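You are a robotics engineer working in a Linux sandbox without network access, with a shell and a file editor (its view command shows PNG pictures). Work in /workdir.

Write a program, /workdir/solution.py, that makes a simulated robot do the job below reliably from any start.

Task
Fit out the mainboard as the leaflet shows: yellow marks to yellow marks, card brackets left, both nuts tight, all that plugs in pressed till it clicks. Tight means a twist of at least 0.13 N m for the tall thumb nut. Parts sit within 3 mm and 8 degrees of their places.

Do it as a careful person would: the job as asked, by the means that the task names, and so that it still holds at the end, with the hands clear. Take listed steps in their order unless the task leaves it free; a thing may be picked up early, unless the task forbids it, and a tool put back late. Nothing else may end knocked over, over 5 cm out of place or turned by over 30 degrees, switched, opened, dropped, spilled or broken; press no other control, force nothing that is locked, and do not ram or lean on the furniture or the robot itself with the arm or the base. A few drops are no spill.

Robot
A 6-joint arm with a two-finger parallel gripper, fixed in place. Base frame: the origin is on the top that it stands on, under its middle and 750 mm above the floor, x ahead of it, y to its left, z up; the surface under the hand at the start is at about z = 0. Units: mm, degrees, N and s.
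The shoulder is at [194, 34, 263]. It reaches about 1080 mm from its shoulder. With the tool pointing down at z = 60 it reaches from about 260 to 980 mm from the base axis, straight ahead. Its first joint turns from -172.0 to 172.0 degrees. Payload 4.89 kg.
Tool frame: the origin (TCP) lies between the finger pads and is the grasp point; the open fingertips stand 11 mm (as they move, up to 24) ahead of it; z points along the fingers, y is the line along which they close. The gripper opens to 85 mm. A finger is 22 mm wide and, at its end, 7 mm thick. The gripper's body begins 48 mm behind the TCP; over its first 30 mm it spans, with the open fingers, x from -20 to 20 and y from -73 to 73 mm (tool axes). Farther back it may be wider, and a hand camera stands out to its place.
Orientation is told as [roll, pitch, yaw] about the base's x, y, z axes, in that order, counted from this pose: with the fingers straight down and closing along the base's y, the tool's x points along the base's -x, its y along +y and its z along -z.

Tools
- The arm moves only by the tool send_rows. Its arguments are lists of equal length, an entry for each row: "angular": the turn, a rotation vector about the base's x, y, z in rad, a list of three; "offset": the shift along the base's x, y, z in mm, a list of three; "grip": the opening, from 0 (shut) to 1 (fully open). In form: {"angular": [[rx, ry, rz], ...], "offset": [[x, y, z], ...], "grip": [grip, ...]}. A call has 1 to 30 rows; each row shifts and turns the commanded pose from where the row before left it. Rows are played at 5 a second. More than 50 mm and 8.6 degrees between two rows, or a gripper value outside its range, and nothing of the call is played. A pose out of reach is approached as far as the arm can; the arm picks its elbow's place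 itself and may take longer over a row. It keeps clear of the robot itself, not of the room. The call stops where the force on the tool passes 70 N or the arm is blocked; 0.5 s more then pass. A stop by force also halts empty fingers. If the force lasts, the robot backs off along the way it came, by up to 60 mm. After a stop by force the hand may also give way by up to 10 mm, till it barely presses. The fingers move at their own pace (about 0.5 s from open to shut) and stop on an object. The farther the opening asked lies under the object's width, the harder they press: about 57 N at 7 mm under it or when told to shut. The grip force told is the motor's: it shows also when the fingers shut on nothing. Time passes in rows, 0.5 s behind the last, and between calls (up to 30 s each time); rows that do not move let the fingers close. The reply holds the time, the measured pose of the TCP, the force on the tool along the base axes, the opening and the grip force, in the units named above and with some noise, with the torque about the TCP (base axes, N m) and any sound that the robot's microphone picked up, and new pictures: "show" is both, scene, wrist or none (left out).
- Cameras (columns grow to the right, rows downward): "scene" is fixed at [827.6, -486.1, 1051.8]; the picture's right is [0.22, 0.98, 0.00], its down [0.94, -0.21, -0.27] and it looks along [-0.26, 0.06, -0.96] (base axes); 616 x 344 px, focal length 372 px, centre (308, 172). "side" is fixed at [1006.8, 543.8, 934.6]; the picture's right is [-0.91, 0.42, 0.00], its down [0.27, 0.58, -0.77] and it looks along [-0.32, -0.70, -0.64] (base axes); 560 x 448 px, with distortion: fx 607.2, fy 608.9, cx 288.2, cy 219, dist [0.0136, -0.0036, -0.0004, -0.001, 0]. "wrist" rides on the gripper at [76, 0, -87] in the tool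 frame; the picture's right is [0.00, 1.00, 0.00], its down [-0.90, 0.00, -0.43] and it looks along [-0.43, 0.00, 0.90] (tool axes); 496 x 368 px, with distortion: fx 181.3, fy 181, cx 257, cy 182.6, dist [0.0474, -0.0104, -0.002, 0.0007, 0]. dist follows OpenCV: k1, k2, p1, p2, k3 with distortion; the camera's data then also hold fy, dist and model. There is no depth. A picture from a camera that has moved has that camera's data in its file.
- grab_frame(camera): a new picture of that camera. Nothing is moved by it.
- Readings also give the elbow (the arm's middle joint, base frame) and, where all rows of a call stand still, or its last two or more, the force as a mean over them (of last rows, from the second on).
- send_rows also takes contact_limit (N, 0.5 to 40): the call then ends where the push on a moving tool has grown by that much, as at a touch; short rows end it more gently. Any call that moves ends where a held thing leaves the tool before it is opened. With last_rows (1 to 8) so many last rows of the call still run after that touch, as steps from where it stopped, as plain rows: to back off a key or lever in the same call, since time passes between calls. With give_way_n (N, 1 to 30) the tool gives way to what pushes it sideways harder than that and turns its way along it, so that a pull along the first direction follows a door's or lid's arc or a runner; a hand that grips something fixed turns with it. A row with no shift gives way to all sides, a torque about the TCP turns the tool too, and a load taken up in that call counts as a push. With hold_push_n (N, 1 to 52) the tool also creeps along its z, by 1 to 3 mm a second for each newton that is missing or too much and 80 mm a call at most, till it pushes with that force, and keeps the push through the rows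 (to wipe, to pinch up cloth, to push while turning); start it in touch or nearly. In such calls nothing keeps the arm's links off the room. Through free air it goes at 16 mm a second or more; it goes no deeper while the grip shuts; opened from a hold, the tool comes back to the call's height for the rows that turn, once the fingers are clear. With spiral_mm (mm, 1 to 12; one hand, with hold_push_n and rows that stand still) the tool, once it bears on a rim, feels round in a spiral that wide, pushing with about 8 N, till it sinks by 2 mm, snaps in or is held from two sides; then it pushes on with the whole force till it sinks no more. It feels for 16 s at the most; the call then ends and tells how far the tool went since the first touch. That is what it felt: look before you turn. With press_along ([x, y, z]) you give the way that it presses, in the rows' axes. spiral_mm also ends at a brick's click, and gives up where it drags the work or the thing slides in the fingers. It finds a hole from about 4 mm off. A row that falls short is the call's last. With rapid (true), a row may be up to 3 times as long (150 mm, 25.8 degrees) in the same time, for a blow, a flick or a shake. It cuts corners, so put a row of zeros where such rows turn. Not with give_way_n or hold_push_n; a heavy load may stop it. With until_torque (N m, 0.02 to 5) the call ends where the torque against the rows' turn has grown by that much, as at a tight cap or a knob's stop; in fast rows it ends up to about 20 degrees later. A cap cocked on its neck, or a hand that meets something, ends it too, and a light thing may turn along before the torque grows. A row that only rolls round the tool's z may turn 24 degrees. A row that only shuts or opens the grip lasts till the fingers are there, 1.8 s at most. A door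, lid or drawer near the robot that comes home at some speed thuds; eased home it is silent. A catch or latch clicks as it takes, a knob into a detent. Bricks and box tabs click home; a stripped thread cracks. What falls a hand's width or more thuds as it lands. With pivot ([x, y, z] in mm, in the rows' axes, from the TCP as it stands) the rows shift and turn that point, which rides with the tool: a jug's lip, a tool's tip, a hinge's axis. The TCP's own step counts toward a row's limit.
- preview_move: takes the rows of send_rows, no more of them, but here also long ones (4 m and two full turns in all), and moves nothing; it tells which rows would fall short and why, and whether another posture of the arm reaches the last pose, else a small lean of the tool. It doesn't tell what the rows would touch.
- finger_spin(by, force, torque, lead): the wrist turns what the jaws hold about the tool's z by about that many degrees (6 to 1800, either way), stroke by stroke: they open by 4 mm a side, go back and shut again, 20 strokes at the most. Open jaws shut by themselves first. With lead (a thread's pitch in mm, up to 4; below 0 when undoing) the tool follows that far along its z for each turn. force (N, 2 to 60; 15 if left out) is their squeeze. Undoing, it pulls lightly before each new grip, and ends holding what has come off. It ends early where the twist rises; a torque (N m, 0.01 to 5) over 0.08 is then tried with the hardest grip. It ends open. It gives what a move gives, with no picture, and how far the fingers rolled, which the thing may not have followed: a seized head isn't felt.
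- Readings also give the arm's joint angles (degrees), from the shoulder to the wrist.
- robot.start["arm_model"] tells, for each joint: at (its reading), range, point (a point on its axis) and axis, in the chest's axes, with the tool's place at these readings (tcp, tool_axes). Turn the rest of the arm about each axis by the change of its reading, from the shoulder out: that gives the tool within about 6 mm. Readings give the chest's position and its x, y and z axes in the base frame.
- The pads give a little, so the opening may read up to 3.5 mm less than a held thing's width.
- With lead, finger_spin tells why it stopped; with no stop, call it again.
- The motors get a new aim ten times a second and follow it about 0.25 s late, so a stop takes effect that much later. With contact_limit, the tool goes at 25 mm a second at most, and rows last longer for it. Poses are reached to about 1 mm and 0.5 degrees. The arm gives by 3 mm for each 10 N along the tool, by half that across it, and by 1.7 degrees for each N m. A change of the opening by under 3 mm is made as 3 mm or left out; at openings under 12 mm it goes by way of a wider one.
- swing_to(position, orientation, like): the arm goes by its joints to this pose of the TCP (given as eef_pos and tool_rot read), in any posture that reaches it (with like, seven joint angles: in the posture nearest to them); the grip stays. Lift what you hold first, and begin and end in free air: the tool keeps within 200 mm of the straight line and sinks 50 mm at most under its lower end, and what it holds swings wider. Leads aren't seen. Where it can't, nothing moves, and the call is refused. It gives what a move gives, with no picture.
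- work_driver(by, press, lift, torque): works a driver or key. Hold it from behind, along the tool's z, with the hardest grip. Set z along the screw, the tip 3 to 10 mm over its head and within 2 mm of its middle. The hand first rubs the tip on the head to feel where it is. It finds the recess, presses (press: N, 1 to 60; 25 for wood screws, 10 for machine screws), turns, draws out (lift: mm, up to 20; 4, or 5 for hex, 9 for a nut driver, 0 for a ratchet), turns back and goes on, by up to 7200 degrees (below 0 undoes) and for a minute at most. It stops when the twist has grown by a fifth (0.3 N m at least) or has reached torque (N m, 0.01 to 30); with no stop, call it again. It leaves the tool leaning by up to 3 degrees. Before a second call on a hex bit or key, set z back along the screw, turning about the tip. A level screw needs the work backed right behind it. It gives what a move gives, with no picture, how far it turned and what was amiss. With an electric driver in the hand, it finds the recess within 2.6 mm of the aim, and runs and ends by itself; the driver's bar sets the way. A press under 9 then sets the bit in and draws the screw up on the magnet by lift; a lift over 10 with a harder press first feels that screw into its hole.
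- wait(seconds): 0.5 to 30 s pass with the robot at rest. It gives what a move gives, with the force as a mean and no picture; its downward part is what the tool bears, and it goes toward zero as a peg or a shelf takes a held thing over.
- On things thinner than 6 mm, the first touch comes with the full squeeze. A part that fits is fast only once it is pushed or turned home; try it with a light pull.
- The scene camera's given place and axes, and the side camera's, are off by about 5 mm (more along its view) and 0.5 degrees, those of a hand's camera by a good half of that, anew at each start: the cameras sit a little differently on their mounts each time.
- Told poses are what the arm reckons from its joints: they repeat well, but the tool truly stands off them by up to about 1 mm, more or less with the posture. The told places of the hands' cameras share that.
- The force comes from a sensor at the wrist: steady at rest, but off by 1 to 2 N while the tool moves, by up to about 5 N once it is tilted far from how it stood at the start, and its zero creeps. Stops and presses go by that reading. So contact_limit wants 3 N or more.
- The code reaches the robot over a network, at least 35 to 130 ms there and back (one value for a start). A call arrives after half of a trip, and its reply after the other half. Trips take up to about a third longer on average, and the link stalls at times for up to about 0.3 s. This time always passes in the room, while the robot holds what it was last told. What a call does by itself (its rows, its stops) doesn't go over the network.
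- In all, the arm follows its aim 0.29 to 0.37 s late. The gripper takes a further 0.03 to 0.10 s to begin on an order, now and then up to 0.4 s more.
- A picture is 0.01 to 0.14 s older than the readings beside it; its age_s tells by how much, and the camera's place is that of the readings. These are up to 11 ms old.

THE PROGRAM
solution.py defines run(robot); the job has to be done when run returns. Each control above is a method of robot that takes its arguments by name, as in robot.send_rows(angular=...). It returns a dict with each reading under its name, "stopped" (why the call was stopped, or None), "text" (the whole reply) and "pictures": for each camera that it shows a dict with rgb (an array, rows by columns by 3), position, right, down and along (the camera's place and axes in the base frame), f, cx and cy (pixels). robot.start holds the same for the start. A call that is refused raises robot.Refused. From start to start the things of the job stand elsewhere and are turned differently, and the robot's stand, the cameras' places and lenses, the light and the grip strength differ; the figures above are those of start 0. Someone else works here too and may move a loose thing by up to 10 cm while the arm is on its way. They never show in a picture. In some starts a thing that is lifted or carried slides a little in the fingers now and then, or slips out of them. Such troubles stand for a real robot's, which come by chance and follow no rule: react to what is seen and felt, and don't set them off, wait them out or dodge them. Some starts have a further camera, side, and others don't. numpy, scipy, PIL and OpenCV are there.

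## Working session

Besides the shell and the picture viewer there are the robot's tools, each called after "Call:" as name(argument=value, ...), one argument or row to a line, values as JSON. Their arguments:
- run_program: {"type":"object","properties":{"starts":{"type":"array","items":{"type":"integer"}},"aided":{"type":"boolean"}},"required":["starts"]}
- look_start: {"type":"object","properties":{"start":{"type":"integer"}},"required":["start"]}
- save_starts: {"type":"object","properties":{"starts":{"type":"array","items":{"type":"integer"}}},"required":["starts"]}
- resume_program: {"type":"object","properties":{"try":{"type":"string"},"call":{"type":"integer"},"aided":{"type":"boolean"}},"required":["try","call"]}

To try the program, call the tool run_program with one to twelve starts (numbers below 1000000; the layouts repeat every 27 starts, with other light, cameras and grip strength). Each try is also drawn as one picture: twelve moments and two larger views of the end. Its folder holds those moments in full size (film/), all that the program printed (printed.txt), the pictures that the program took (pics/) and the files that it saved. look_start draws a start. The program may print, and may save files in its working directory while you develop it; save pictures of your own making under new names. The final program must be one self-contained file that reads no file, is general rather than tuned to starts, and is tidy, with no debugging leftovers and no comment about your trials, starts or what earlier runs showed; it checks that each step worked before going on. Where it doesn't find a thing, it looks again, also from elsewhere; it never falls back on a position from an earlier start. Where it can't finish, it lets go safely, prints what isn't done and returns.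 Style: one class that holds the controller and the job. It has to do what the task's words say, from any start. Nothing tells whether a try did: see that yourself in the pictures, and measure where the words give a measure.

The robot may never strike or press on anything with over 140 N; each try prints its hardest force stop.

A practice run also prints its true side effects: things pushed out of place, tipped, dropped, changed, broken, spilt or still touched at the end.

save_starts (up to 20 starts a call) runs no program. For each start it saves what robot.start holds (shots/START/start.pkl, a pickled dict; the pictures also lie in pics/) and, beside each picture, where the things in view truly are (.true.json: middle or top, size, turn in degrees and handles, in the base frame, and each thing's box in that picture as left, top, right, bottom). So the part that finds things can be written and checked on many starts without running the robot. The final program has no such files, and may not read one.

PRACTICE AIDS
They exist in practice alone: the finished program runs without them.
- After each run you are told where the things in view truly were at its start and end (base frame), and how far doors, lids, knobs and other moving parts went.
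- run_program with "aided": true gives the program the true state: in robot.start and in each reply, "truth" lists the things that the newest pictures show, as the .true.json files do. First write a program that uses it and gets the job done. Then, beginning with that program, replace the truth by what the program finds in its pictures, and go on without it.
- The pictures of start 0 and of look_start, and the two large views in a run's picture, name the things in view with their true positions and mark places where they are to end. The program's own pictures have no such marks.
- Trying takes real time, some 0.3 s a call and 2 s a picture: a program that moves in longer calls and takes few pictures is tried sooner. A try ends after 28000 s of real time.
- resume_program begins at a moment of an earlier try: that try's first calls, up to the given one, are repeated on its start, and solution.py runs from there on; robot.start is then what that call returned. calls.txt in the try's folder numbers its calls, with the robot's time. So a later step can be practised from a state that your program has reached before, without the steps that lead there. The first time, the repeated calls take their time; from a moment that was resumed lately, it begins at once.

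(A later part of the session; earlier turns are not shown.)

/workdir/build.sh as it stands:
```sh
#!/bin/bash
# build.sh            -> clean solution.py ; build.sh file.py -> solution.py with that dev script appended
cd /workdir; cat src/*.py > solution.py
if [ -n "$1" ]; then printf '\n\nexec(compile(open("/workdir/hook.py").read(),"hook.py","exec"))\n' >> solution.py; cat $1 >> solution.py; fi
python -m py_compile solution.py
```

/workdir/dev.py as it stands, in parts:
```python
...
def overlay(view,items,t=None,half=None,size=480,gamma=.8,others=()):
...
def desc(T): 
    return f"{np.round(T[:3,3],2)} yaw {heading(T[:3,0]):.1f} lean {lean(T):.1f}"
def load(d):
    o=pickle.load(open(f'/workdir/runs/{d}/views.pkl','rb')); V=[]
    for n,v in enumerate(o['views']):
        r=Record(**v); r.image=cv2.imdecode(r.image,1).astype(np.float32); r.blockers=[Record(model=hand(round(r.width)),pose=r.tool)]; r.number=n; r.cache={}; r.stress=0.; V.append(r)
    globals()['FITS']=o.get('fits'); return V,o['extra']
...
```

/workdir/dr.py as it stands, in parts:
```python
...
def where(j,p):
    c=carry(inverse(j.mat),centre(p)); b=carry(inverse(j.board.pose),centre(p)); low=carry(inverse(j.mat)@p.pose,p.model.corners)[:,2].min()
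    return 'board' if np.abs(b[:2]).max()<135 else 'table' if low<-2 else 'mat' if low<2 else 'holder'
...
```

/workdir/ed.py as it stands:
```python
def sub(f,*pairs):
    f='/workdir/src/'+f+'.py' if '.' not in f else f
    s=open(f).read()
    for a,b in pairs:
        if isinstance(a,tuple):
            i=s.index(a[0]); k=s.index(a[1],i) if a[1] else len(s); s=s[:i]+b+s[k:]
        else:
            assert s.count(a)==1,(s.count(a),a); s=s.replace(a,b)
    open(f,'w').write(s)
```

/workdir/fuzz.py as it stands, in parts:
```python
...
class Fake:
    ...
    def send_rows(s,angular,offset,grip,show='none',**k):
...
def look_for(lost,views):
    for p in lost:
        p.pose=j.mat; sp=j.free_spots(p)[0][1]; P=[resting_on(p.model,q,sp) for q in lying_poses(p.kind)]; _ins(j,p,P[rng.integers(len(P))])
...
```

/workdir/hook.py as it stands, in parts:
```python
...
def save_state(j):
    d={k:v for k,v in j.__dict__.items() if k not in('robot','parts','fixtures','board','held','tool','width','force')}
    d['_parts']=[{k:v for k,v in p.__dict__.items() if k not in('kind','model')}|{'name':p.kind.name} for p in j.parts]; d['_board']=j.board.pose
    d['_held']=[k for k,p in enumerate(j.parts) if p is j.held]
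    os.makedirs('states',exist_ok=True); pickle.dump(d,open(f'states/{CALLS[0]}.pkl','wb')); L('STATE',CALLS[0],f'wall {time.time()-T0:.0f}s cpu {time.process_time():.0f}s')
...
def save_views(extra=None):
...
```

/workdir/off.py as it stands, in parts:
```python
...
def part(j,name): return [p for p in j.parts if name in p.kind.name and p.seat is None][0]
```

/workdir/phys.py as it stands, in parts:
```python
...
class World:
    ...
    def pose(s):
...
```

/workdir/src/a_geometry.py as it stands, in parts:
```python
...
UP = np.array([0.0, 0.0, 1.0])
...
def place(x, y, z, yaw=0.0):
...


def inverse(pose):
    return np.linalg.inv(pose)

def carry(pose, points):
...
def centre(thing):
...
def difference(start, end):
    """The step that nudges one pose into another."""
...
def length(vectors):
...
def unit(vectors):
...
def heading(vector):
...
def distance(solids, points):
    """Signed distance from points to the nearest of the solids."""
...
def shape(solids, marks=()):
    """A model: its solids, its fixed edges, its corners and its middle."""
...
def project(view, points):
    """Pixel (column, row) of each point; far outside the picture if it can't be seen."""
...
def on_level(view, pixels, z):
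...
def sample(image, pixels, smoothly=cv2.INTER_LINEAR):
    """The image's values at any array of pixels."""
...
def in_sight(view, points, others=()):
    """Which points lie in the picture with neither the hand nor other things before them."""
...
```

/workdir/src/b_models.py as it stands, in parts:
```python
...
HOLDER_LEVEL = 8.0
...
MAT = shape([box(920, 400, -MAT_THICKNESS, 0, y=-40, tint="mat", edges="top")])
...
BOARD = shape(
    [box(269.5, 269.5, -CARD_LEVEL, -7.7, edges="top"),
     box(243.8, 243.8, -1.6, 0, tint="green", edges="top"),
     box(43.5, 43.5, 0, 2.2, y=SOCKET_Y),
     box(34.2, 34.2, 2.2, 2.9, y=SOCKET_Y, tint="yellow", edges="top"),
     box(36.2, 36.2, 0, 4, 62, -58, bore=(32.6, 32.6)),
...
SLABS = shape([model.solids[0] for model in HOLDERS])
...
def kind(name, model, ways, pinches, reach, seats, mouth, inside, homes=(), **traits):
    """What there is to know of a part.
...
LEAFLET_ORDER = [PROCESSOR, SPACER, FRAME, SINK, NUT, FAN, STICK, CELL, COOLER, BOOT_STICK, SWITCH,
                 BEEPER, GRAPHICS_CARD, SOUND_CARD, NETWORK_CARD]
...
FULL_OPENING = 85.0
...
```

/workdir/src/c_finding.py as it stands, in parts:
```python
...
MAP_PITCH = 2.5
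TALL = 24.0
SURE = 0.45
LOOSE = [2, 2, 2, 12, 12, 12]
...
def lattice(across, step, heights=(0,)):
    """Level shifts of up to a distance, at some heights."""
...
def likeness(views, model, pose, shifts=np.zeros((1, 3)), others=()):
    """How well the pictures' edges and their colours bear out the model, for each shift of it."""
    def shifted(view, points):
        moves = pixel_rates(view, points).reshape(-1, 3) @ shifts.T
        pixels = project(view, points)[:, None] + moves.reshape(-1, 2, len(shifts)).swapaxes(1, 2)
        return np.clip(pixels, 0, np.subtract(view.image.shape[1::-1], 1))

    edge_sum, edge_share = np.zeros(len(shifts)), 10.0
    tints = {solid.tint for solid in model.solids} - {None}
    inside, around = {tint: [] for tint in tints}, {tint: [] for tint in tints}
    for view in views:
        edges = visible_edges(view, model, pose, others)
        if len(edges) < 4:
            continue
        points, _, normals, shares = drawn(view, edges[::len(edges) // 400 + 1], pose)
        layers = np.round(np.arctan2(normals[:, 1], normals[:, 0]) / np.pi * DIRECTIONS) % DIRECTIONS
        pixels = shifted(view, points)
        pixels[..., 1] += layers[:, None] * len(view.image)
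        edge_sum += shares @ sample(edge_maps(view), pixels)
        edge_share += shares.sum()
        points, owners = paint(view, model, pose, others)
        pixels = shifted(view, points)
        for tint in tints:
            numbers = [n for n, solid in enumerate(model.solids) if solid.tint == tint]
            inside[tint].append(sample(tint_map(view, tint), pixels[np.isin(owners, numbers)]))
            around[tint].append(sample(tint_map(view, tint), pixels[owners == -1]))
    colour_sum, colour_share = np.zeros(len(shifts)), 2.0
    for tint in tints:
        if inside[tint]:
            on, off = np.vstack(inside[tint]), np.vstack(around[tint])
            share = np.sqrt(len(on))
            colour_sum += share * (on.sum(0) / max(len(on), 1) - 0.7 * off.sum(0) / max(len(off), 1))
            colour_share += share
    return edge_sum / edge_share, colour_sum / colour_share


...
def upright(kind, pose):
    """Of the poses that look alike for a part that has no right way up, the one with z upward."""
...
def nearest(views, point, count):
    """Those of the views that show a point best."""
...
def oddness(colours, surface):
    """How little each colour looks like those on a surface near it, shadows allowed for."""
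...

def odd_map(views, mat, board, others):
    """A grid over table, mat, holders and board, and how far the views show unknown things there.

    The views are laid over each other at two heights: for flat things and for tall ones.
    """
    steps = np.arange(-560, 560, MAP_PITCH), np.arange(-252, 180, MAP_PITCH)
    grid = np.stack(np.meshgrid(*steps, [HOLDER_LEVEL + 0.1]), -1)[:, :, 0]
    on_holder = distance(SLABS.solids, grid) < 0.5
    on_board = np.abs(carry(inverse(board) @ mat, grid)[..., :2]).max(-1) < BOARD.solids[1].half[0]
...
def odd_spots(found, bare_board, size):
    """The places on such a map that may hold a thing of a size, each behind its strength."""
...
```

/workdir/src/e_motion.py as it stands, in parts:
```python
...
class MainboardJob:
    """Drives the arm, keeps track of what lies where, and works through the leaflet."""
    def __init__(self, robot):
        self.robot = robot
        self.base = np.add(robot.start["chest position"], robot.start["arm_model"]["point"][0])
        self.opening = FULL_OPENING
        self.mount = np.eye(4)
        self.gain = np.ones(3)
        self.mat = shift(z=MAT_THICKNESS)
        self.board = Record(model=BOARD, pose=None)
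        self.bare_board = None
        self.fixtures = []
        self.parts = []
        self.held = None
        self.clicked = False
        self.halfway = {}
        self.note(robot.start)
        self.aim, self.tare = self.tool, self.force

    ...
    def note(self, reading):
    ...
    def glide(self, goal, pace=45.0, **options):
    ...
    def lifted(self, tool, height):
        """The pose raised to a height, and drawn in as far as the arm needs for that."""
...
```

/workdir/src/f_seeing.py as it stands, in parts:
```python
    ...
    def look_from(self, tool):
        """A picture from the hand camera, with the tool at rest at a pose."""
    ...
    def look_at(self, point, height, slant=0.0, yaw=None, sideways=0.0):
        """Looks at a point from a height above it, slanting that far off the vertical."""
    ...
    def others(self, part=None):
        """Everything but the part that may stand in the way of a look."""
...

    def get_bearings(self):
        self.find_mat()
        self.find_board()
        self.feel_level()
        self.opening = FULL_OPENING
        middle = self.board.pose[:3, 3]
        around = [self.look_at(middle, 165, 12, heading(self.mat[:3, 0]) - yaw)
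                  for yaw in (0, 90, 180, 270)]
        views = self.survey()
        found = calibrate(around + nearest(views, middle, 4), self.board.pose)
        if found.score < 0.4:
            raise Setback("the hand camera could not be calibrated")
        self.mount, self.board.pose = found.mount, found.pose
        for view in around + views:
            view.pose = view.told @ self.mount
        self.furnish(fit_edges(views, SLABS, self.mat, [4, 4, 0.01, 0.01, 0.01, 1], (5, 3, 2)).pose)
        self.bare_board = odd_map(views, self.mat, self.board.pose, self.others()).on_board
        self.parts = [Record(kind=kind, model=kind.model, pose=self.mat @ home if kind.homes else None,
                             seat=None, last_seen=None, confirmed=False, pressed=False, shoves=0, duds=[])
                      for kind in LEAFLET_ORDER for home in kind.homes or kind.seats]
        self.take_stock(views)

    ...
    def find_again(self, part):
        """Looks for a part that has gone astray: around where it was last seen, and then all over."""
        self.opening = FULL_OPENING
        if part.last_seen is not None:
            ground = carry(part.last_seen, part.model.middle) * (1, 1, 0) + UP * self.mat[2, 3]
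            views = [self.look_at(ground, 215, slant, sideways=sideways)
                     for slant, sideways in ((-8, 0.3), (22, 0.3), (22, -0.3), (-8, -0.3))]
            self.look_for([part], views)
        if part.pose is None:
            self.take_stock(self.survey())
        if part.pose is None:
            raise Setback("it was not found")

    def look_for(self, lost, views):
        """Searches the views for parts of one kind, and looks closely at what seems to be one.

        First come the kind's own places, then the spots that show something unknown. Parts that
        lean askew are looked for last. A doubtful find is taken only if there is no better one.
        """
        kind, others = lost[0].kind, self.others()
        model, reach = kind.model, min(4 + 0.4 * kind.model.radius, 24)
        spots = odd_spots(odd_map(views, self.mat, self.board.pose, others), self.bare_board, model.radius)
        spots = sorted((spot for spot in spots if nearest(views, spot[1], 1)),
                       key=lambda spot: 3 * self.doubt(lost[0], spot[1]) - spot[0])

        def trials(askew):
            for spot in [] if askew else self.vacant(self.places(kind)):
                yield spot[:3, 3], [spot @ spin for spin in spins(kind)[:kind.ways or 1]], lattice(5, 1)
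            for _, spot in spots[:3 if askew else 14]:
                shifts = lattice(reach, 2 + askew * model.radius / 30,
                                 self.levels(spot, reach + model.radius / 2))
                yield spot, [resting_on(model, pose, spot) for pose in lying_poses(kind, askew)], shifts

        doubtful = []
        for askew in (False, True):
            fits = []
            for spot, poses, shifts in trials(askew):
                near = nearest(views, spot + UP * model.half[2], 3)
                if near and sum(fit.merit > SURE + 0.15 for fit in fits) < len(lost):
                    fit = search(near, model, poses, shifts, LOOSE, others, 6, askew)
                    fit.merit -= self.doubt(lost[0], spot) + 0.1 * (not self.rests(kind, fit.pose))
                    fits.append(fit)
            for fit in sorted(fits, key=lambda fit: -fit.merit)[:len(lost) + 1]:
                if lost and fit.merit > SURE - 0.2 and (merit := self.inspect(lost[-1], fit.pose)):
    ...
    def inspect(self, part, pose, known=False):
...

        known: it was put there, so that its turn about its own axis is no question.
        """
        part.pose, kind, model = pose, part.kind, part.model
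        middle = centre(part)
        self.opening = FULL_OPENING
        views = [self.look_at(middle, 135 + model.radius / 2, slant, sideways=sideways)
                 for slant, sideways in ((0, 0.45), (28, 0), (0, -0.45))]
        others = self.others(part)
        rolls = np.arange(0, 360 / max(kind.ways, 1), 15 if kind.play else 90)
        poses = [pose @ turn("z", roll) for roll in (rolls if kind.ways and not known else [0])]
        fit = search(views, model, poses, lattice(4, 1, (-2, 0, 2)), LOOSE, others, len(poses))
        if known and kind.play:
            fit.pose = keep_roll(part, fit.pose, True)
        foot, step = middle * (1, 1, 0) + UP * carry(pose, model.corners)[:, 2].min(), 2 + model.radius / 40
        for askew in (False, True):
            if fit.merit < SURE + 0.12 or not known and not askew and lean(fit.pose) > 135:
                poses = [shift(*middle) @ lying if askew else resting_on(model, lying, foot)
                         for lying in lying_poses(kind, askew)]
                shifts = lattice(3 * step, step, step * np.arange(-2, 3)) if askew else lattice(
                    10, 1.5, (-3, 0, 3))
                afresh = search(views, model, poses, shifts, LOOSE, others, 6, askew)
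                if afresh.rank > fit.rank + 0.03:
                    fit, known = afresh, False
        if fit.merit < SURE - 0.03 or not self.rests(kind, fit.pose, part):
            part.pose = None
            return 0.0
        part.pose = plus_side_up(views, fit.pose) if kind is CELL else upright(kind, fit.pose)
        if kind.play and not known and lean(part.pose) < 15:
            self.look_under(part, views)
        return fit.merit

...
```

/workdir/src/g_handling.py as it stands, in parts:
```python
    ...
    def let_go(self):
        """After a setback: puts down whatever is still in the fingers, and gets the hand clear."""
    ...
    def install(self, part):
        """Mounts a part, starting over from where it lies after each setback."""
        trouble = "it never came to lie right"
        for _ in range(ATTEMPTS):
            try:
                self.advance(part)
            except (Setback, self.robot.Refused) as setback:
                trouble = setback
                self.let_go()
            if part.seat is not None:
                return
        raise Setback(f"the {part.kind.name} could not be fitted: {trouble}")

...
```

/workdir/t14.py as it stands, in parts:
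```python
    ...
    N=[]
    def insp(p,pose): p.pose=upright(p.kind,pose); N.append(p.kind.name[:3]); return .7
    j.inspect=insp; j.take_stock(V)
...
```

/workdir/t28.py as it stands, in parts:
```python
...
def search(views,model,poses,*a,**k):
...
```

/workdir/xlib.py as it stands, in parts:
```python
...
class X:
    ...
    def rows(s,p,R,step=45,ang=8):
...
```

View /workdir/v/ch.png

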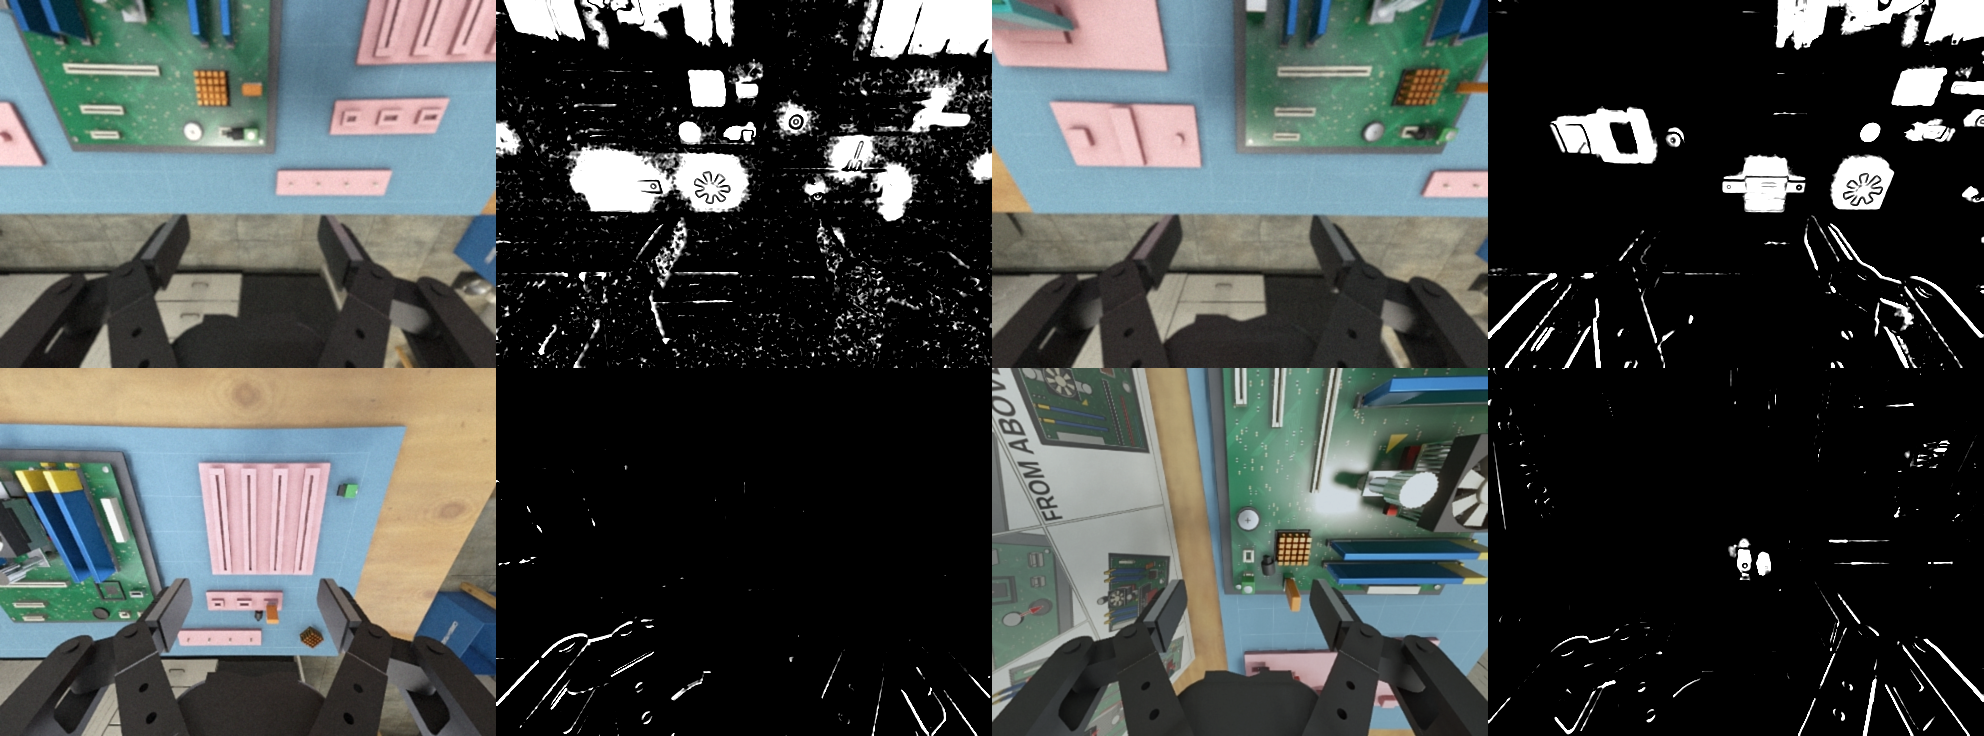

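```bash
cd /workdir && export OMP_NUM_THREADS=1 && python - <<'E'
from ed import sub
sub('c_finding',
('''    tints = {solid.tint for solid in model.solids} - {None}
''','''    tints = {solid.tint for solid in model.solids} - {None} | {"new"}
'''),
('''        for tint in tints:
            numbers = [n for n, solid in enumerate(model.solids) if solid.tint == tint]
''','''        for tint in tints if "new" in view.cache else tints - {"new"}:
            numbers = [n for n, solid in enumerate(model.solids) if tint in (solid.tint, "new")]
'''),
('''            share = np.sqrt(len(on))
''','''            share = np.sqrt(len(on)) * (2 if tint == "new" else 1)
'''),
(('def odd_map(',None),'''def odd_spots(views, mat, others, size):
    """The places on table, mat and holders that show an unknown thing of a size, with their strengths.

    The views are laid over each other at two heights: for flat things and for tall ones.
    """
    steps = np.arange(-560, 560, MAP_PITCH), np.arange(-252, 180, MAP_PITCH)
    grid = np.stack(np.meshgrid(*steps, [HOLDER_LEVEL + 0.1]), -1)[:, :, 0]
    on_holder = distance(SLABS.solids, grid) < 0.5
    points = carry(mat, grid)
    tallies = np.zeros((2, *on_holder.shape, 2), np.float32)
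    for view in views:
        eye = carry(inverse(mat), view.pose[:3, 3])
        rays = unit(grid - eye)
        ground = grid - rays * grid[..., 2:] / rays[..., 2:]
        beyond = (np.abs(ground - MAT.middle) - MAT.half)[..., :2]
        seen = (rays[..., 2] < -0.76) & ((beyond[..., 1] < -1) | (ground[..., 1] > 0))
        seen[seen] = in_sight(view, points[seen], others)
        if not seen.any():
            continue
        window = ndimage.find_objects(seen.astype(int))[0]
        seen, off_mat, bare = seen[window], beyond[window].max(-1) > 0, ~on_holder[window]
        colours, odd = sample(view.image, project(view, points[window])), np.ones(seen.shape)
        for surface in (~bare, bare & off_mat, bare & ~off_mat):
            if (surface & seen).sum() > 60:
                near = ndimage.binary_dilation(surface, iterations=2)
                odd[near] = np.minimum(odd, oddness(colours, surface & seen))[near]
            else:
                seen &= ~surface
        weight = ndimage.binary_erosion(seen) * rays[window][..., 2] ** 8
        tally = np.zeros_like(tallies[0])
        tally[window] = np.stack([weight * ndimage.grey_opening(odd * seen, 3), weight], -1)
        under = tuple((eye - grid[0, 0])[:2] / MAP_PITCH)
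        raising = cv2.getRotationMatrix2D(under, 0, 1 - TALL / (eye[2] - HOLDER_LEVEL))
        tallies += tally, cv2.warpAffine(tally, raising, on_holder.shape[::-1])
    odd = (tallies[..., 0] / (tallies[..., 1] + 0.03)).max(0) * np.where(on_holder, 0.7, 1)
    return peaks(odd[..., None], points - (HOLDER_LEVEL + 0.1) * UP, size)


def mark_changes(view, before, level):
    """Gives a view the tint "new" where it differs from an earlier one from about the same place."""
    grid = np.stack(np.meshgrid(*map(np.arange, view.image.shape[1::-1])), -1)
    pixels = project(before, on_level(view, grid, level)).reshape(grid.shape)
    now, then = (cv2.GaussianBlur(image, (0, 0), 0.8) + 1
                 for image in (view.image, sample(before.image, pixels, cv2.INTER_CUBIC)))
    then *= np.median(now / then, (0, 1))
    shade = np.clip((now * then).sum(-1) / (then * then).sum(-1), 0.8, 1.03)
    slack = 5 + 0.02 * length(then) + 0.5 * length(np.hypot(*np.gradient(then, axis=(0, 1))))
    view.cache["new"] = np.float32(np.clip(length(now - shade[..., None] * then) / slack - 1, 0, 1))
    return view


def new_spots(views, board, size):
    """The places on the board where such views show a new thing of a size, with their strengths."""
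    steps = np.arange(-BOARD_REACH, BOARD_REACH, MAP_PITCH)
    points = carry(board, np.stack(np.meshgrid(steps, steps, np.arange(0, 65, 8)), -1))
    new = np.mean([sample(view.cache["new"], project(view, points)) for view in views], 0)
    return peaks(new, points[:, :, 0], size)


def peaks(layers, points, size):
    """The points under which a stack of maps has a blot of a size, each behind its strength."""
    blur = max(0.3 * size, 3.5) / MAP_PITCH
    strength = ndimage.gaussian_filter(layers, (blur, blur, 0)).max(-1)
    tops = (strength == ndimage.maximum_filter(strength, 7)) & (strength > 0.12)
    return list(zip(strength[tops], points[tops]))
'''),
('''TALL = 24.0
''','''BOARD_REACH = 150.0
TALL = 24.0
'''))
sub('e_motion',('        self.bare_board = None\n','        self.board_pictures = []\n'))
sub('f_seeing',
('''        self.bare_board = odd_map(views, self.mat, self.board.pose, self.others()).on_board
''',''),
('''    def get_bearings(self):''','''    def picture_board(self):
        """Keeps two pictures of the board as it is, to tell later what has fallen on it."""
        self.opening, middle = FULL_OPENING, self.board.pose[:3, 3]
        self.board_pictures = [
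            self.look_at(middle + x * self.mat[:3, 0], 240, 14, heading(-self.mat[:3, 1])) for x in (55, -55)]

    def board_changes(self):
        return [mark_changes(self.look_from(before.tool), before, self.board.pose[2, 3])
                for before in self.board_pictures]

    def is_over_board(self, point):
        return np.abs(carry(inverse(self.board.pose), point)[:2]).max() < BOARD.half[0]

    def get_bearings(self):'''),
('''        """Looks for a part that has gone astray: around where it was last seen, and then all over."""
        self.opening = FULL_OPENING
        if part.last_seen is not None:
''','''        """Looks for a part that has gone astray: on the board, where it was last seen, and all over."""
        self.opening = FULL_OPENING
        self.look_for([part], self.board_changes())
        if part.pose is None and part.last_seen is not None:
'''),
('''        spots = odd_spots(odd_map(views, self.mat, self.board.pose, others), self.bare_board, model.radius)
''','''        spots = (new_spots(views, self.board.pose, model.radius) if "new" in views[0].cache
                 else odd_spots(views, self.mat, others, model.radius))
'''),
('''        others = self.others(part)
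        rolls = np.arange''','''        others, afresh = self.others(part), (False, True)
        if self.is_over_board(middle):
            views, afresh = (views, ()) if known else (views + self.board_changes(), afresh)
        rolls = np.arange'''),
('''        for askew in (False, True):
            if fit.merit < SURE + 0.12''','''        for askew in afresh:
            if fit.merit < SURE + 0.12'''),
('''                afresh = search(views, model, poses, shifts, LOOSE, others, 6, askew)
                if afresh.rank > fit.rank + 0.03:
                    fit, known = afresh, False
''','''                other = search(views, model, poses, shifts, LOOSE, others, 6, askew)
                if other.rank > fit.rank + 0.03:
                    fit, known = other, False
'''))
sub('g_handling',('''        trouble = "it never came to lie right"
''','''        trouble = "it never came to lie right"
        self.picture_board()
'''))
E
grep -n "odd_map\|bare_board" src/* *.py | grep -v "^solution\|^t[0-9]*\.py\|^m[0-9]" ; grep -n "odd_map\|bare_board" t11.py t14.py; cat t11.py
```

```text
fuzz.py:41:j.bare_board=np.zeros((173,448)); j.find_board=lambda:None
t14.py:8:    j.bare_board = odd_map(V, j.mat, j.board.pose, j.others()).on_board
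from dev import *
CAL=pickle.load(open('cal.pkl','rb'))
def scene(d):
    V,x=load(d); mount,B,M=CAL[d]; j=MainboardJob(Record(start=x['start'])); j.board.pose=B; j.furnish(M)
    for kind in LEAFLET_ORDER: j.parts += [Record(kind=kind, model=kind.model, pose=None, seat=None, confirmed=False, last_seen=None, pressed=False, shoves=0, duds=[]) for _ in kind.seats]
    for p,P in zip(j.parts,pickle.load(open(f'tmp/{d}.pkl','rb'))): p.pose=P
    return j
def chain(j,p):
    o=f'  {p.kind.name[:7]} L{lean(p.pose):.0f}'
    for k in range(5):
        t=time.time()
        try: plan=j.plan_for(p)
        except Setback: o+=' NONE'; break
        w='M' if plan.goal.seat is not None else f'S{lean(plan.goal.pose):.0f}'
        a,b=p.pose@plan.grip.pose,plan.goal.pose@plan.grip.pose; g=plan.grip
        o+=f' {w}[{180-lean(a):.0f}>{180-lean(b):.0f} r{j.room_around(a,g,p):.1f},{j.room_around(b,g,p):.1f} a{len(pad_contact(p.model,g.pose,g.width))/4:.0f} {time.time()-t:.0f}s]'
        j.tool=b; p.pose=plan.goal.pose
        if w=='M': p.seat=plan.goal.seat; p.pose=j.board.pose@p.seat; break
        if w!='H':
            if p.model.half[2]<2.5: p.pose=place(*centre(p),heading(p.pose[:3,0]))
            p.pose=shift(z=j.mat[2,3]-carry(p.pose,p.model.corners)[:,2].min())@p.pose
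    return o
if __name__=='__main__':
  for d in [SURVEYS[int(k)] for k in sys.argv[1:]]:
    j=scene(d); print(d); t0=time.time()
    for p in j.parts:
        if p.pose is not None: print(chain(j,p),end=';',flush=True)
    print(round(time.time()-t0))
```

```bash
cd /workdir && export OMP_NUM_THREADS=1 && python - <<'E'
from ed import sub
sub('f_seeing',
('''        others, afresh = self.others(part), (False, True)
        if self.is_over_board(middle):
            views, afresh = (views, ()) if known else (views + self.board_changes(), afresh)
''','''        if np.abs(carry(inverse(self.board.pose), middle)[:2]).max() < BOARD.half[0]:
            views += self.board_changes()
        others = self.others(part)
'''),
('for askew in afresh:','for askew in (False, True):'),
(('    def is_over_board','    def get_bearings'),''))
sub('/workdir/t14.py',("    j.bare_board = odd_map(V, j.mat, j.board.pose, j.others()).on_board\n",""),
("def insp(p,pose): p.pose=upright(p.kind,pose); N.append(p.kind.name[:3]); return .7","def insp(p,pose): p.pose=upright(p.kind,pose); m=search(nearest(V,centre(p),3),p.model,[pose],lattice(0,1),LOOSE,j.others(p)).merit; N.append(f'{p.kind.name[:3]}{m:.2f}'); return m"))
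sub('/workdir/fuzz.py',("j.bare_board=np.zeros((173,448)); ",""))
E
cat > x5.py <<'E'
# forced drops on chosen parts; PLAN maps the start's board position to the part numbers to do
ATTEMPTS=12
import os
START=int(os.getcwd().split('start')[-1]); RNG=np.random.default_rng(START)
DROP=dict(left=None)
_follow=MainboardJob.follow
def follow(self,poses,rest=0,show='none',**k):
    poses=list(poses)
    if DROP['left'] is not None and self.held and not k and sys._getframe(2).f_code.co_name=='travel' and len(poses)>2:
        n=max(1,min(int(DROP['left']*len(poses)),len(poses)-2)); DROP['left']=None
        path=[self.aim]+poses[:n+2]; rows=np.array([difference(a,b) for a,b in zip(path,path[1:])]); g=[self.opening/85]*n+[min(self.width+9,85)/85]*2
        for a in range(0,len(rows),30): r=self.note(self.robot.send_rows(angular=np.radians(rows[a:a+30,3:]).tolist(),offset=rows[a:a+30,:3].tolist(),grip=g[a:a+30],show='none'))
        self.aim=self.tool; _follow(self,[],rest=1); L('FORCED DROP',self.held.kind.name,carry(inverse(self.mat)@self.tool@self.held.in_hand,self.held.model.middle).round())
        r=_follow(self,[],rest=2); r['stopped']='the held thing left the tool'; return r
    return _follow(self,poses,rest,show,**k)
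MainboardJob.follow=follow
import sys
def run(robot):
    j=MainboardJob(robot)
    try:
        j.get_bearings(); save_state(j)
        for p in j.parts: L('STOCK',p.kind.name,None if p.pose is None else desc(inverse(j.mat)@p.pose))
        for n in PLAN[START]:
            p=j.parts[abs(n)%100]; DROP['left']=RNG.uniform(.15,1) if n>=100 else None
            L('=====',p.kind.name)
            try: j.install(p)
            except Setback as e:
                print('FAILED',e)
                try: j.let_go()
                except Setback: pass
            save_state(j); save_views()
        j.glide(j.lifted(j.aim,260))
    except Exception: L(traceback.format_exc()); print(traceback.format_exc()[-600:])
    save_views()
E
python -c "
from dev import *
n=0
for k in LEAFLET_ORDER:
    for s in k.seats: print(n,k.name,end='; '); n+=1
"
(timeout 400 python t14.py 5 7 8 9 > tmp/a.txt 2>&1 &) ; TO=300 timeout 320 python fuzz.py 1 2 .2 2>&1 | cut -c1-300 | tail -22; sleep 20; cat tmp/a.txt
```

```text
0 processor; 1 spacer; 2 spacer; 3 socket frame; 4 heat sink; 5 thumb nut; 6 thumb nut; 7 fan; 8 memory stick; 9 memory stick; 10 memory stick; 11 memory stick; 12 coin cell; 13 chipset cooler; 14 boot stick; 15 power switch; 16 beeper; 17 graphics card; 18 sound card; 19 network card; processor: calls 15 rows 86 1s
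spacer: calls 27 rows 160 17s
spacer: calls 39 rows 243 14s
socket frame: calls 51 rows 327 1s
heat sink: calls 69 rows 483 3s
thumb nut: ( the fingers met something ) ( the grip has the wrong width ) ( the fingers met something ) ( the grip has the wrong width ) ( the fingers met something ) calls 134 rows 829 13s
thumb nut: ( it left the fingers ) calls 204 rows 1354 12s
fan: ( the grip has the wrong width ) ( it is not where it was ) calls 262 rows 1757 11s
memory stick: calls 283 rows 1889 6s
memory stick: ( it is not where it was ) calls 301 rows 2003 9s
memory stick: ( the fingers met something ) calls 329 rows 2186 11s
memory stick: calls 346 rows 2317 6s
coin cell: calls 362 rows 2423 30s
chipset cooler: ( the board has been moved ) calls 397 rows 2669 6s
boot stick: calls 409 rows 2763 4s
power switch: calls 434 rows 2969 4s
beeper: calls 467 rows 3222 10s
graphics card: ( the board has been moved ) ( it did not stay where it was put ) ( the grip has the wrong width ) ( the fingers met something ) calls 548 rows 3753 14s
sound card: ( the grip has the wrong width ) ( it is not where it was ) ( the fingers met something ) calls 603 rows 4158 14s
network card: calls 616 rows 4245 2s
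009_start12 71s ['thu0.59', 'thu0.59', 'chi0.72', 'pow0.68', 'bee0.68', 'spa0.70', 'spa0.54']  spacer at [   6. -237.    7.] lean 1 d=[156.];
009_start17 78s ['hea0.62', 'thu0.62', 'thu0.54', 'chi0.72', 'pow0.70', 'bee0.68', 'spa0.67', 'spa0.66'] 
009_start20 38s ['fan0.62', 'thu0.61', 'thu0.60', 'chi0.66', 'pow0.64', 'bee0.65', 'spa0.71', 'spa0.70'] 
009_start31 81s ['thu', 'thu', 'chi', 'pow', 'bee', 'spa', 'spa'] 
009_start34 66s ['thu', 'thu', 'chi', 'pow', 'bee', 'spa', 'spa'] 
```

```bash
cd /workdir && export OMP_NUM_THREADS=1 && python - <<'E'
from dev import *
CAL=pickle.load(open('cal.pkl','rb')); d='009_start12'
V,x=load(d); mount,B,M=CAL[d]; V=V[5:]
for v in V: v.pose=v.told@mount
p=carry(M,(6,-237,7)); grid([overlay(v,[],p,60,size=400) for v in nearest(V,p,3)],3,'v/a.png')
print([ (t['name'],carry(inverse(M),t['centre']).round()) for t in x['start'].get('truth',[]) if 'spacer' in t['name']])
E
```

```text
[('spacer', array([ 157., -197.,   15.])), ('spacer', array([   6., -236.,    7.]))]
```

```bash
cd /workdir && pkill -f t14.py; sed -i 's/^ATTEMPTS=12/ATTEMPTS=8\nPLAN={2:[100,101,2,103,104,107,116],7:[108,109,112,114,16],9:[115,16,117,118,119],39:[0,1,2,3,4,105,113,108,116]}/' x5.py && ./build.sh x5.py && rm -rf src_015 && cp -r src src_015
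```

```text
(no output)
```

Call:
run_program(
  starts=[2,7,9,39],
  aided=true,
)

```text
start 2: the program ran to its end; ended at 341 s after 96 calls; force stops 0; side effects: none; picture: runs/015_start2/film.png
truly, at the start (base frame, mm): mainboard middle [546.0, -400.0, 28.0], turned 90.0 degrees; processor middle [661.0, -729.0, 26.0], turned -180.0 degrees; socket frame middle [661.0, -670.0, 27.0], turned 90.0 degrees; heat sink middle [731.0, -490.0, 22.0], turned -180.0 degrees; spacer middle [755.0, -197.0, 13.0], turned -136.0 degrees; spacer middle [674.0, -229.0, 13.0], turned -15.0 degrees; memory stick middle [501.0, -157.0, 32.0], turned 90.0 degrees; memory stick middle [501.0, -119.0, 32.0], turned 90.0 degrees; memory stick middle [501.0, -81.0, 32.0], turned 90.0 degrees; memory stick middle [501.0, -43.0, 32.0], turned 90.0 degrees; graphics card middle [446.0, -701.0, 52.0], turned 90.0 degrees; sound card middle [502.0, -713.0, 52.0], turned 90.0 degrees; network card middle [557.0, -733.0, 52.0], turned 90.0 degrees; beeper middle [717.0, -44.0, 14.0], turned -149.0 degrees; power switch middle [779.0, -52.0, 13.0], turned 40.0 degrees; boot stick middle [636.0, -85.0, 36.0], turned 90.0 degrees
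truly, at the end (base frame, mm): mainboard middle [546.0, -400.0, 28.0], turned 90.0 degrees; processor middle [490.0, -400.0, 28.0], turned 90.0 degrees; socket frame middle [663.0, -670.0, 27.0], turned 88.0 degrees; heat sink middle [731.0, -490.0, 22.0], turned -180.0 degrees; spacer middle [755.0, -197.0, 13.0], turned -136.0 degrees; spacer middle [674.0, -229.0, 13.0], turned -15.0 degrees; memory stick middle [501.0, -157.0, 32.0], turned 90.0 degrees; memory stick middle [501.0, -119.0, 32.0], turned 90.0 degrees; memory stick middle [501.0, -81.0, 32.0], turned 90.0 degrees; memory stick middle [501.0, -43.0, 32.0], turned 90.0 degrees; graphics card middle [446.0, -701.0, 52.0], turned 90.0 degrees; sound card middle [502.0, -713.0, 52.0], turned 90.0 degrees; network card middle [557.0, -734.0, 52.0], turned 90.0 degrees; beeper middle [717.0, -44.0, 14.0], turned -149.0 degrees; power switch middle [779.0, -52.0, 13.0], turned 40.0 degrees; boot stick middle [636.0, -85.0, 36.0], turned 90.0 degrees
Traceback (most recent call last):
  File "solution.py", line 2176, in run
    save_state(j); save_views()
    ~~~~~~~~~~^^^
  File "hook.py", line 96, in save_state
_pickle.PicklingError: Can't pickle <class '<run_path>.Solid'>: import of module '<run_path>' failed

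start 7: the program ran to its end; ended at 616 s after 154 calls; force stops 0; side effects: none; picture: runs/015_start7/film.png
truly, at the start (base frame, mm): mainboard middle [596.0, -350.0, 28.0], turned 90.0 degrees; processor middle [711.0, -679.0, 26.0], turned -180.0 degrees; socket frame middle [711.0, -620.0, 27.0], turned 90.0 degrees; heat sink middle [781.0, -440.0, 22.0], turned -180.0 degrees; spacer middle [743.0, -162.0, 13.0], turned -150.0 degrees; spacer middle [505.0, -152.0, 13.0], turned 122.0 degrees; memory stick middle [551.0, -107.0, 32.0], turned 90.0 degrees; memory stick middle [551.0, -69.0, 32.0], turned 90.0 degrees; memory stick middle [551.0, -31.0, 32.0], turned 90.0 degrees; memory stick middle [551.0, 7.0, 32.0], turned 90.0 degrees; graphics card middle [496.0, -651.0, 52.0], turned 90.0 degrees; sound card middle [552.0, -663.0, 52.0], turned 90.0 degrees; network card middle [607.0, -683.0, 52.0], turned 90.0 degrees; beeper middle [733.0, -127.0, 13.0], turned -125.0 degrees; power switch middle [603.0, 116.0, 8.0], turned 178.0 degrees; boot stick middle [686.0, -35.0, 36.0], turned 90.0 degrees
truly, at the end (base frame, mm): mainboard middle [596.0, -350.0, 28.0], turned 90.0 degrees; processor middle [711.0, -679.0, 26.0], turned -180.0 degrees; socket frame middle [711.0, -620.0, 27.0], turned 90.0 degrees; heat sink middle [781.0, -440.0, 22.0], turned -180.0 degrees; spacer middle [743.0, -162.0, 13.0], turned -150.0 degrees; spacer middle [505.0, -152.0, 13.0], turned 122.0 degrees; memory stick middle [606.0, -169.0, 10.0], turned -175.0 degrees; memory stick middle [551.0, -69.0, 32.0], turned 90.0 degrees; memory stick middle [551.0, -31.0, 32.0], turned 90.0 degrees; memory stick middle [551.0, 7.0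, 32.0], turned 90.0 degrees; graphics card middle [496.0, -651.0, 52.0], turned 90.0 degrees; sound card middle [552.0, -663.0, 52.0], turned 90.0 degrees; network card middle [607.0, -683.0, 52.0], turned 90.0 degrees; beeper middle [733.0, -127.0, 14.0], turned -125.0 degrees; power switch middle [603.0, 116.0, 8.0], turned 178.0 degrees; boot stick middle [686.0, -35.0, 36.0], turned 90.0 degrees
FAILED the memory stick could not be fitted: it did not stay where it was put
Traceback (most recent call last):
  File "solution.py", line 2176, in run
    save_state(j); save_views()
    ~~~~~~~~~~^^^
  File "hook.py", line 96, in save_state
_pickle.PicklingError: Can't pickle <class '<run_path>.Solid'>: import of module '<run_path>' failed

start 9: the program ran to its end; ended at 278 s after 94 calls; force stops 0; side effects: none; picture: runs/015_start9/film.png
truly, at the start (base frame, mm): mainboard middle [546.0, -400.0, 28.0], turned 90.0 degrees; processor middle [661.0, -729.0, 26.0], turned -180.0 degrees; socket frame middle [661.0, -670.0, 27.0], turned 90.0 degrees; heat sink middle [731.0, -490.0, 22.0], turned -180.0 degrees; spacer middle [699.0, -237.0, 13.0], turned 14.0 degrees; spacer middle [698.0, -194.0, 13.0], turned 151.0 degrees; memory stick middle [501.0, -157.0, 32.0], turned 90.0 degrees; memory stick middle [501.0, -119.0, 32.0], turned 90.0 degrees; memory stick middle [501.0, -81.0, 32.0], turned 90.0 degrees; memory stick middle [501.0, -43.0, 32.0], turned 90.0 degrees; graphics card middle [446.0, -701.0, 52.0], turned 90.0 degrees; sound card middle [502.0, -713.0, 52.0], turned 90.0 degrees; network card middle [557.0, -733.0, 52.0], turned 90.0 degrees; beeper middle [727.0, -65.0, 13.0], turned 115.0 degrees; power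 switch middle [693.0, 35.0, 13.0], turned 73.0 degrees; boot stick middle [636.0, -85.0, 36.0], turned 90.0 degrees
truly, at the end (base frame, mm): mainboard middle [546.0, -400.0, 28.0], turned 90.0 degrees; processor middle [661.0, -729.0, 26.0], turned -180.0 degrees; socket frame middle [661.0, -670.0, 27.0], turned 90.0 degrees; heat sink middle [731.0, -490.0, 22.0], turned -180.0 degrees; spacer middle [699.0, -237.0, 13.0], turned 14.0 degrees; spacer middle [698.0, -194.0, 13.0], turned 151.0 degrees; memory stick middle [501.0, -157.0, 32.0], turned 90.0 degrees; memory stick middle [501.0, -119.0, 32.0], turned 90.0 degrees; memory stick middle [501.0, -81.0, 32.0], turned 90.0 degrees; memory stick middle [501.0, -43.0, 32.0], turned 90.0 degrees; graphics card middle [446.0, -701.0, 52.0], turned 90.0 degrees; sound card middle [502.0, -713.0, 52.0], turned 90.0 degrees; network card middle [557.0, -733.0, 52.0], turned 90.0 degrees; beeper middle [727.0, -65.0, 13.0], turned 115.0 degrees; power switch middle [650.0, -296.0, 34.0], turned -90.0 degrees; boot stick middle [636.0, -85.0, 36.0], turned 90.0 degrees
Traceback (most recent call last):
  File "solution.py", line 2176, in run
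    save_state(j); save_views()
    ~~~~~~~~~~^^^
  File "hook.py", line 96, in save_state
_pickle.PicklingError: Can't pickle <class '<run_path>.Solid'>: import of module '<run_path>' failed

start 39: the program ran to its end; ended at 169 s after 63 calls; force stops 0; side effects: none; picture: runs/015_start39/film.png
truly, at the start (base frame, mm): mainboard middle [486.0, -411.0, 28.0], turned -92.0 degrees; processor middle [611.0, -779.0, 26.0], turned -180.0 degrees; socket frame middle [611.0, -720.0, 27.0], turned 90.0 degrees; heat sink middle [681.0, -540.0, 22.0], turned -180.0 degrees; spacer middle [693.0, -293.0, 21.0], turned 71.0 degrees; spacer middle [733.0, -444.0, 13.0], turned 66.0 degrees; memory stick middle [451.0, -207.0, 32.0], turned 90.0 degrees; memory stick middle [451.0, -169.0, 32.0], turned 90.0 degrees; memory stick middle [451.0, -131.0, 32.0], turned 90.0 degrees; memory stick middle [451.0, -93.0, 32.0], turned 90.0 degrees; graphics card middle [396.0, -751.0, 52.0], turned 90.0 degrees; sound card middle [452.0, -763.0, 52.0], turned 90.0 degrees; network card middle [507.0, -783.0, 52.0], turned 90.0 degrees; beeper middle [651.0, -105.0, 13.0], turned 58.0 degrees; power switch middle [631.0, -62.0, 13.0], turned 86.0 degrees; boot stick middle [586.0, -135.0, 36.0], turned 90.0 degrees
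truly, at the end (base frame, mm): mainboard middle [486.0, -411.0, 28.0], turned -92.0 degrees; processor middle [542.0, -412.0, 28.0], turned -92.0 degrees; socket frame middle [611.0, -720.0, 27.0], turned 90.0 degrees; heat sink middle [681.0, -540.0, 22.0], turned -180.0 degrees; spacer middle [693.0, -293.0, 21.0], turned 71.0 degrees; spacer middle [733.0, -444.0, 13.0], turned 66.0 degrees; memory stick middle [451.0, -207.0, 32.0], turned 90.0 degrees; memory stick middle [451.0, -169.0, 32.0], turned 90.0 degrees; memory stick middle [451.0, -131.0, 32.0], turned 90.0 degrees; memory stick middle [451.0, -93.0, 32.0], turned 90.0 degrees; graphics card middle [396.0, -751.0, 52.0], turned 90.0 degrees; sound card middle [452.0, -763.0, 52.0], turned 90.0 degrees; network card middle [507.0, -783.0, 52.0], turned 90.0 degrees; beeper middle [651.0, -105.0, 13.0], turned 58.0 degrees; power switch middle [631.0, -62.0, 13.0], turned 86.0 degrees; boot stick middle [586.0, -135.0, 36.0], turned 90.0 degrees
Traceback (most recent call last):
  File "solution.py", line 2176, in run
    save_state(j); save_views()
    ~~~~~~~~~~^^^
  File "hook.py", line 96, in save_state
_pickle.PicklingError: Can't pickle <class '<run_path>.Solid'>: import of module '<run_path>' failed
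```

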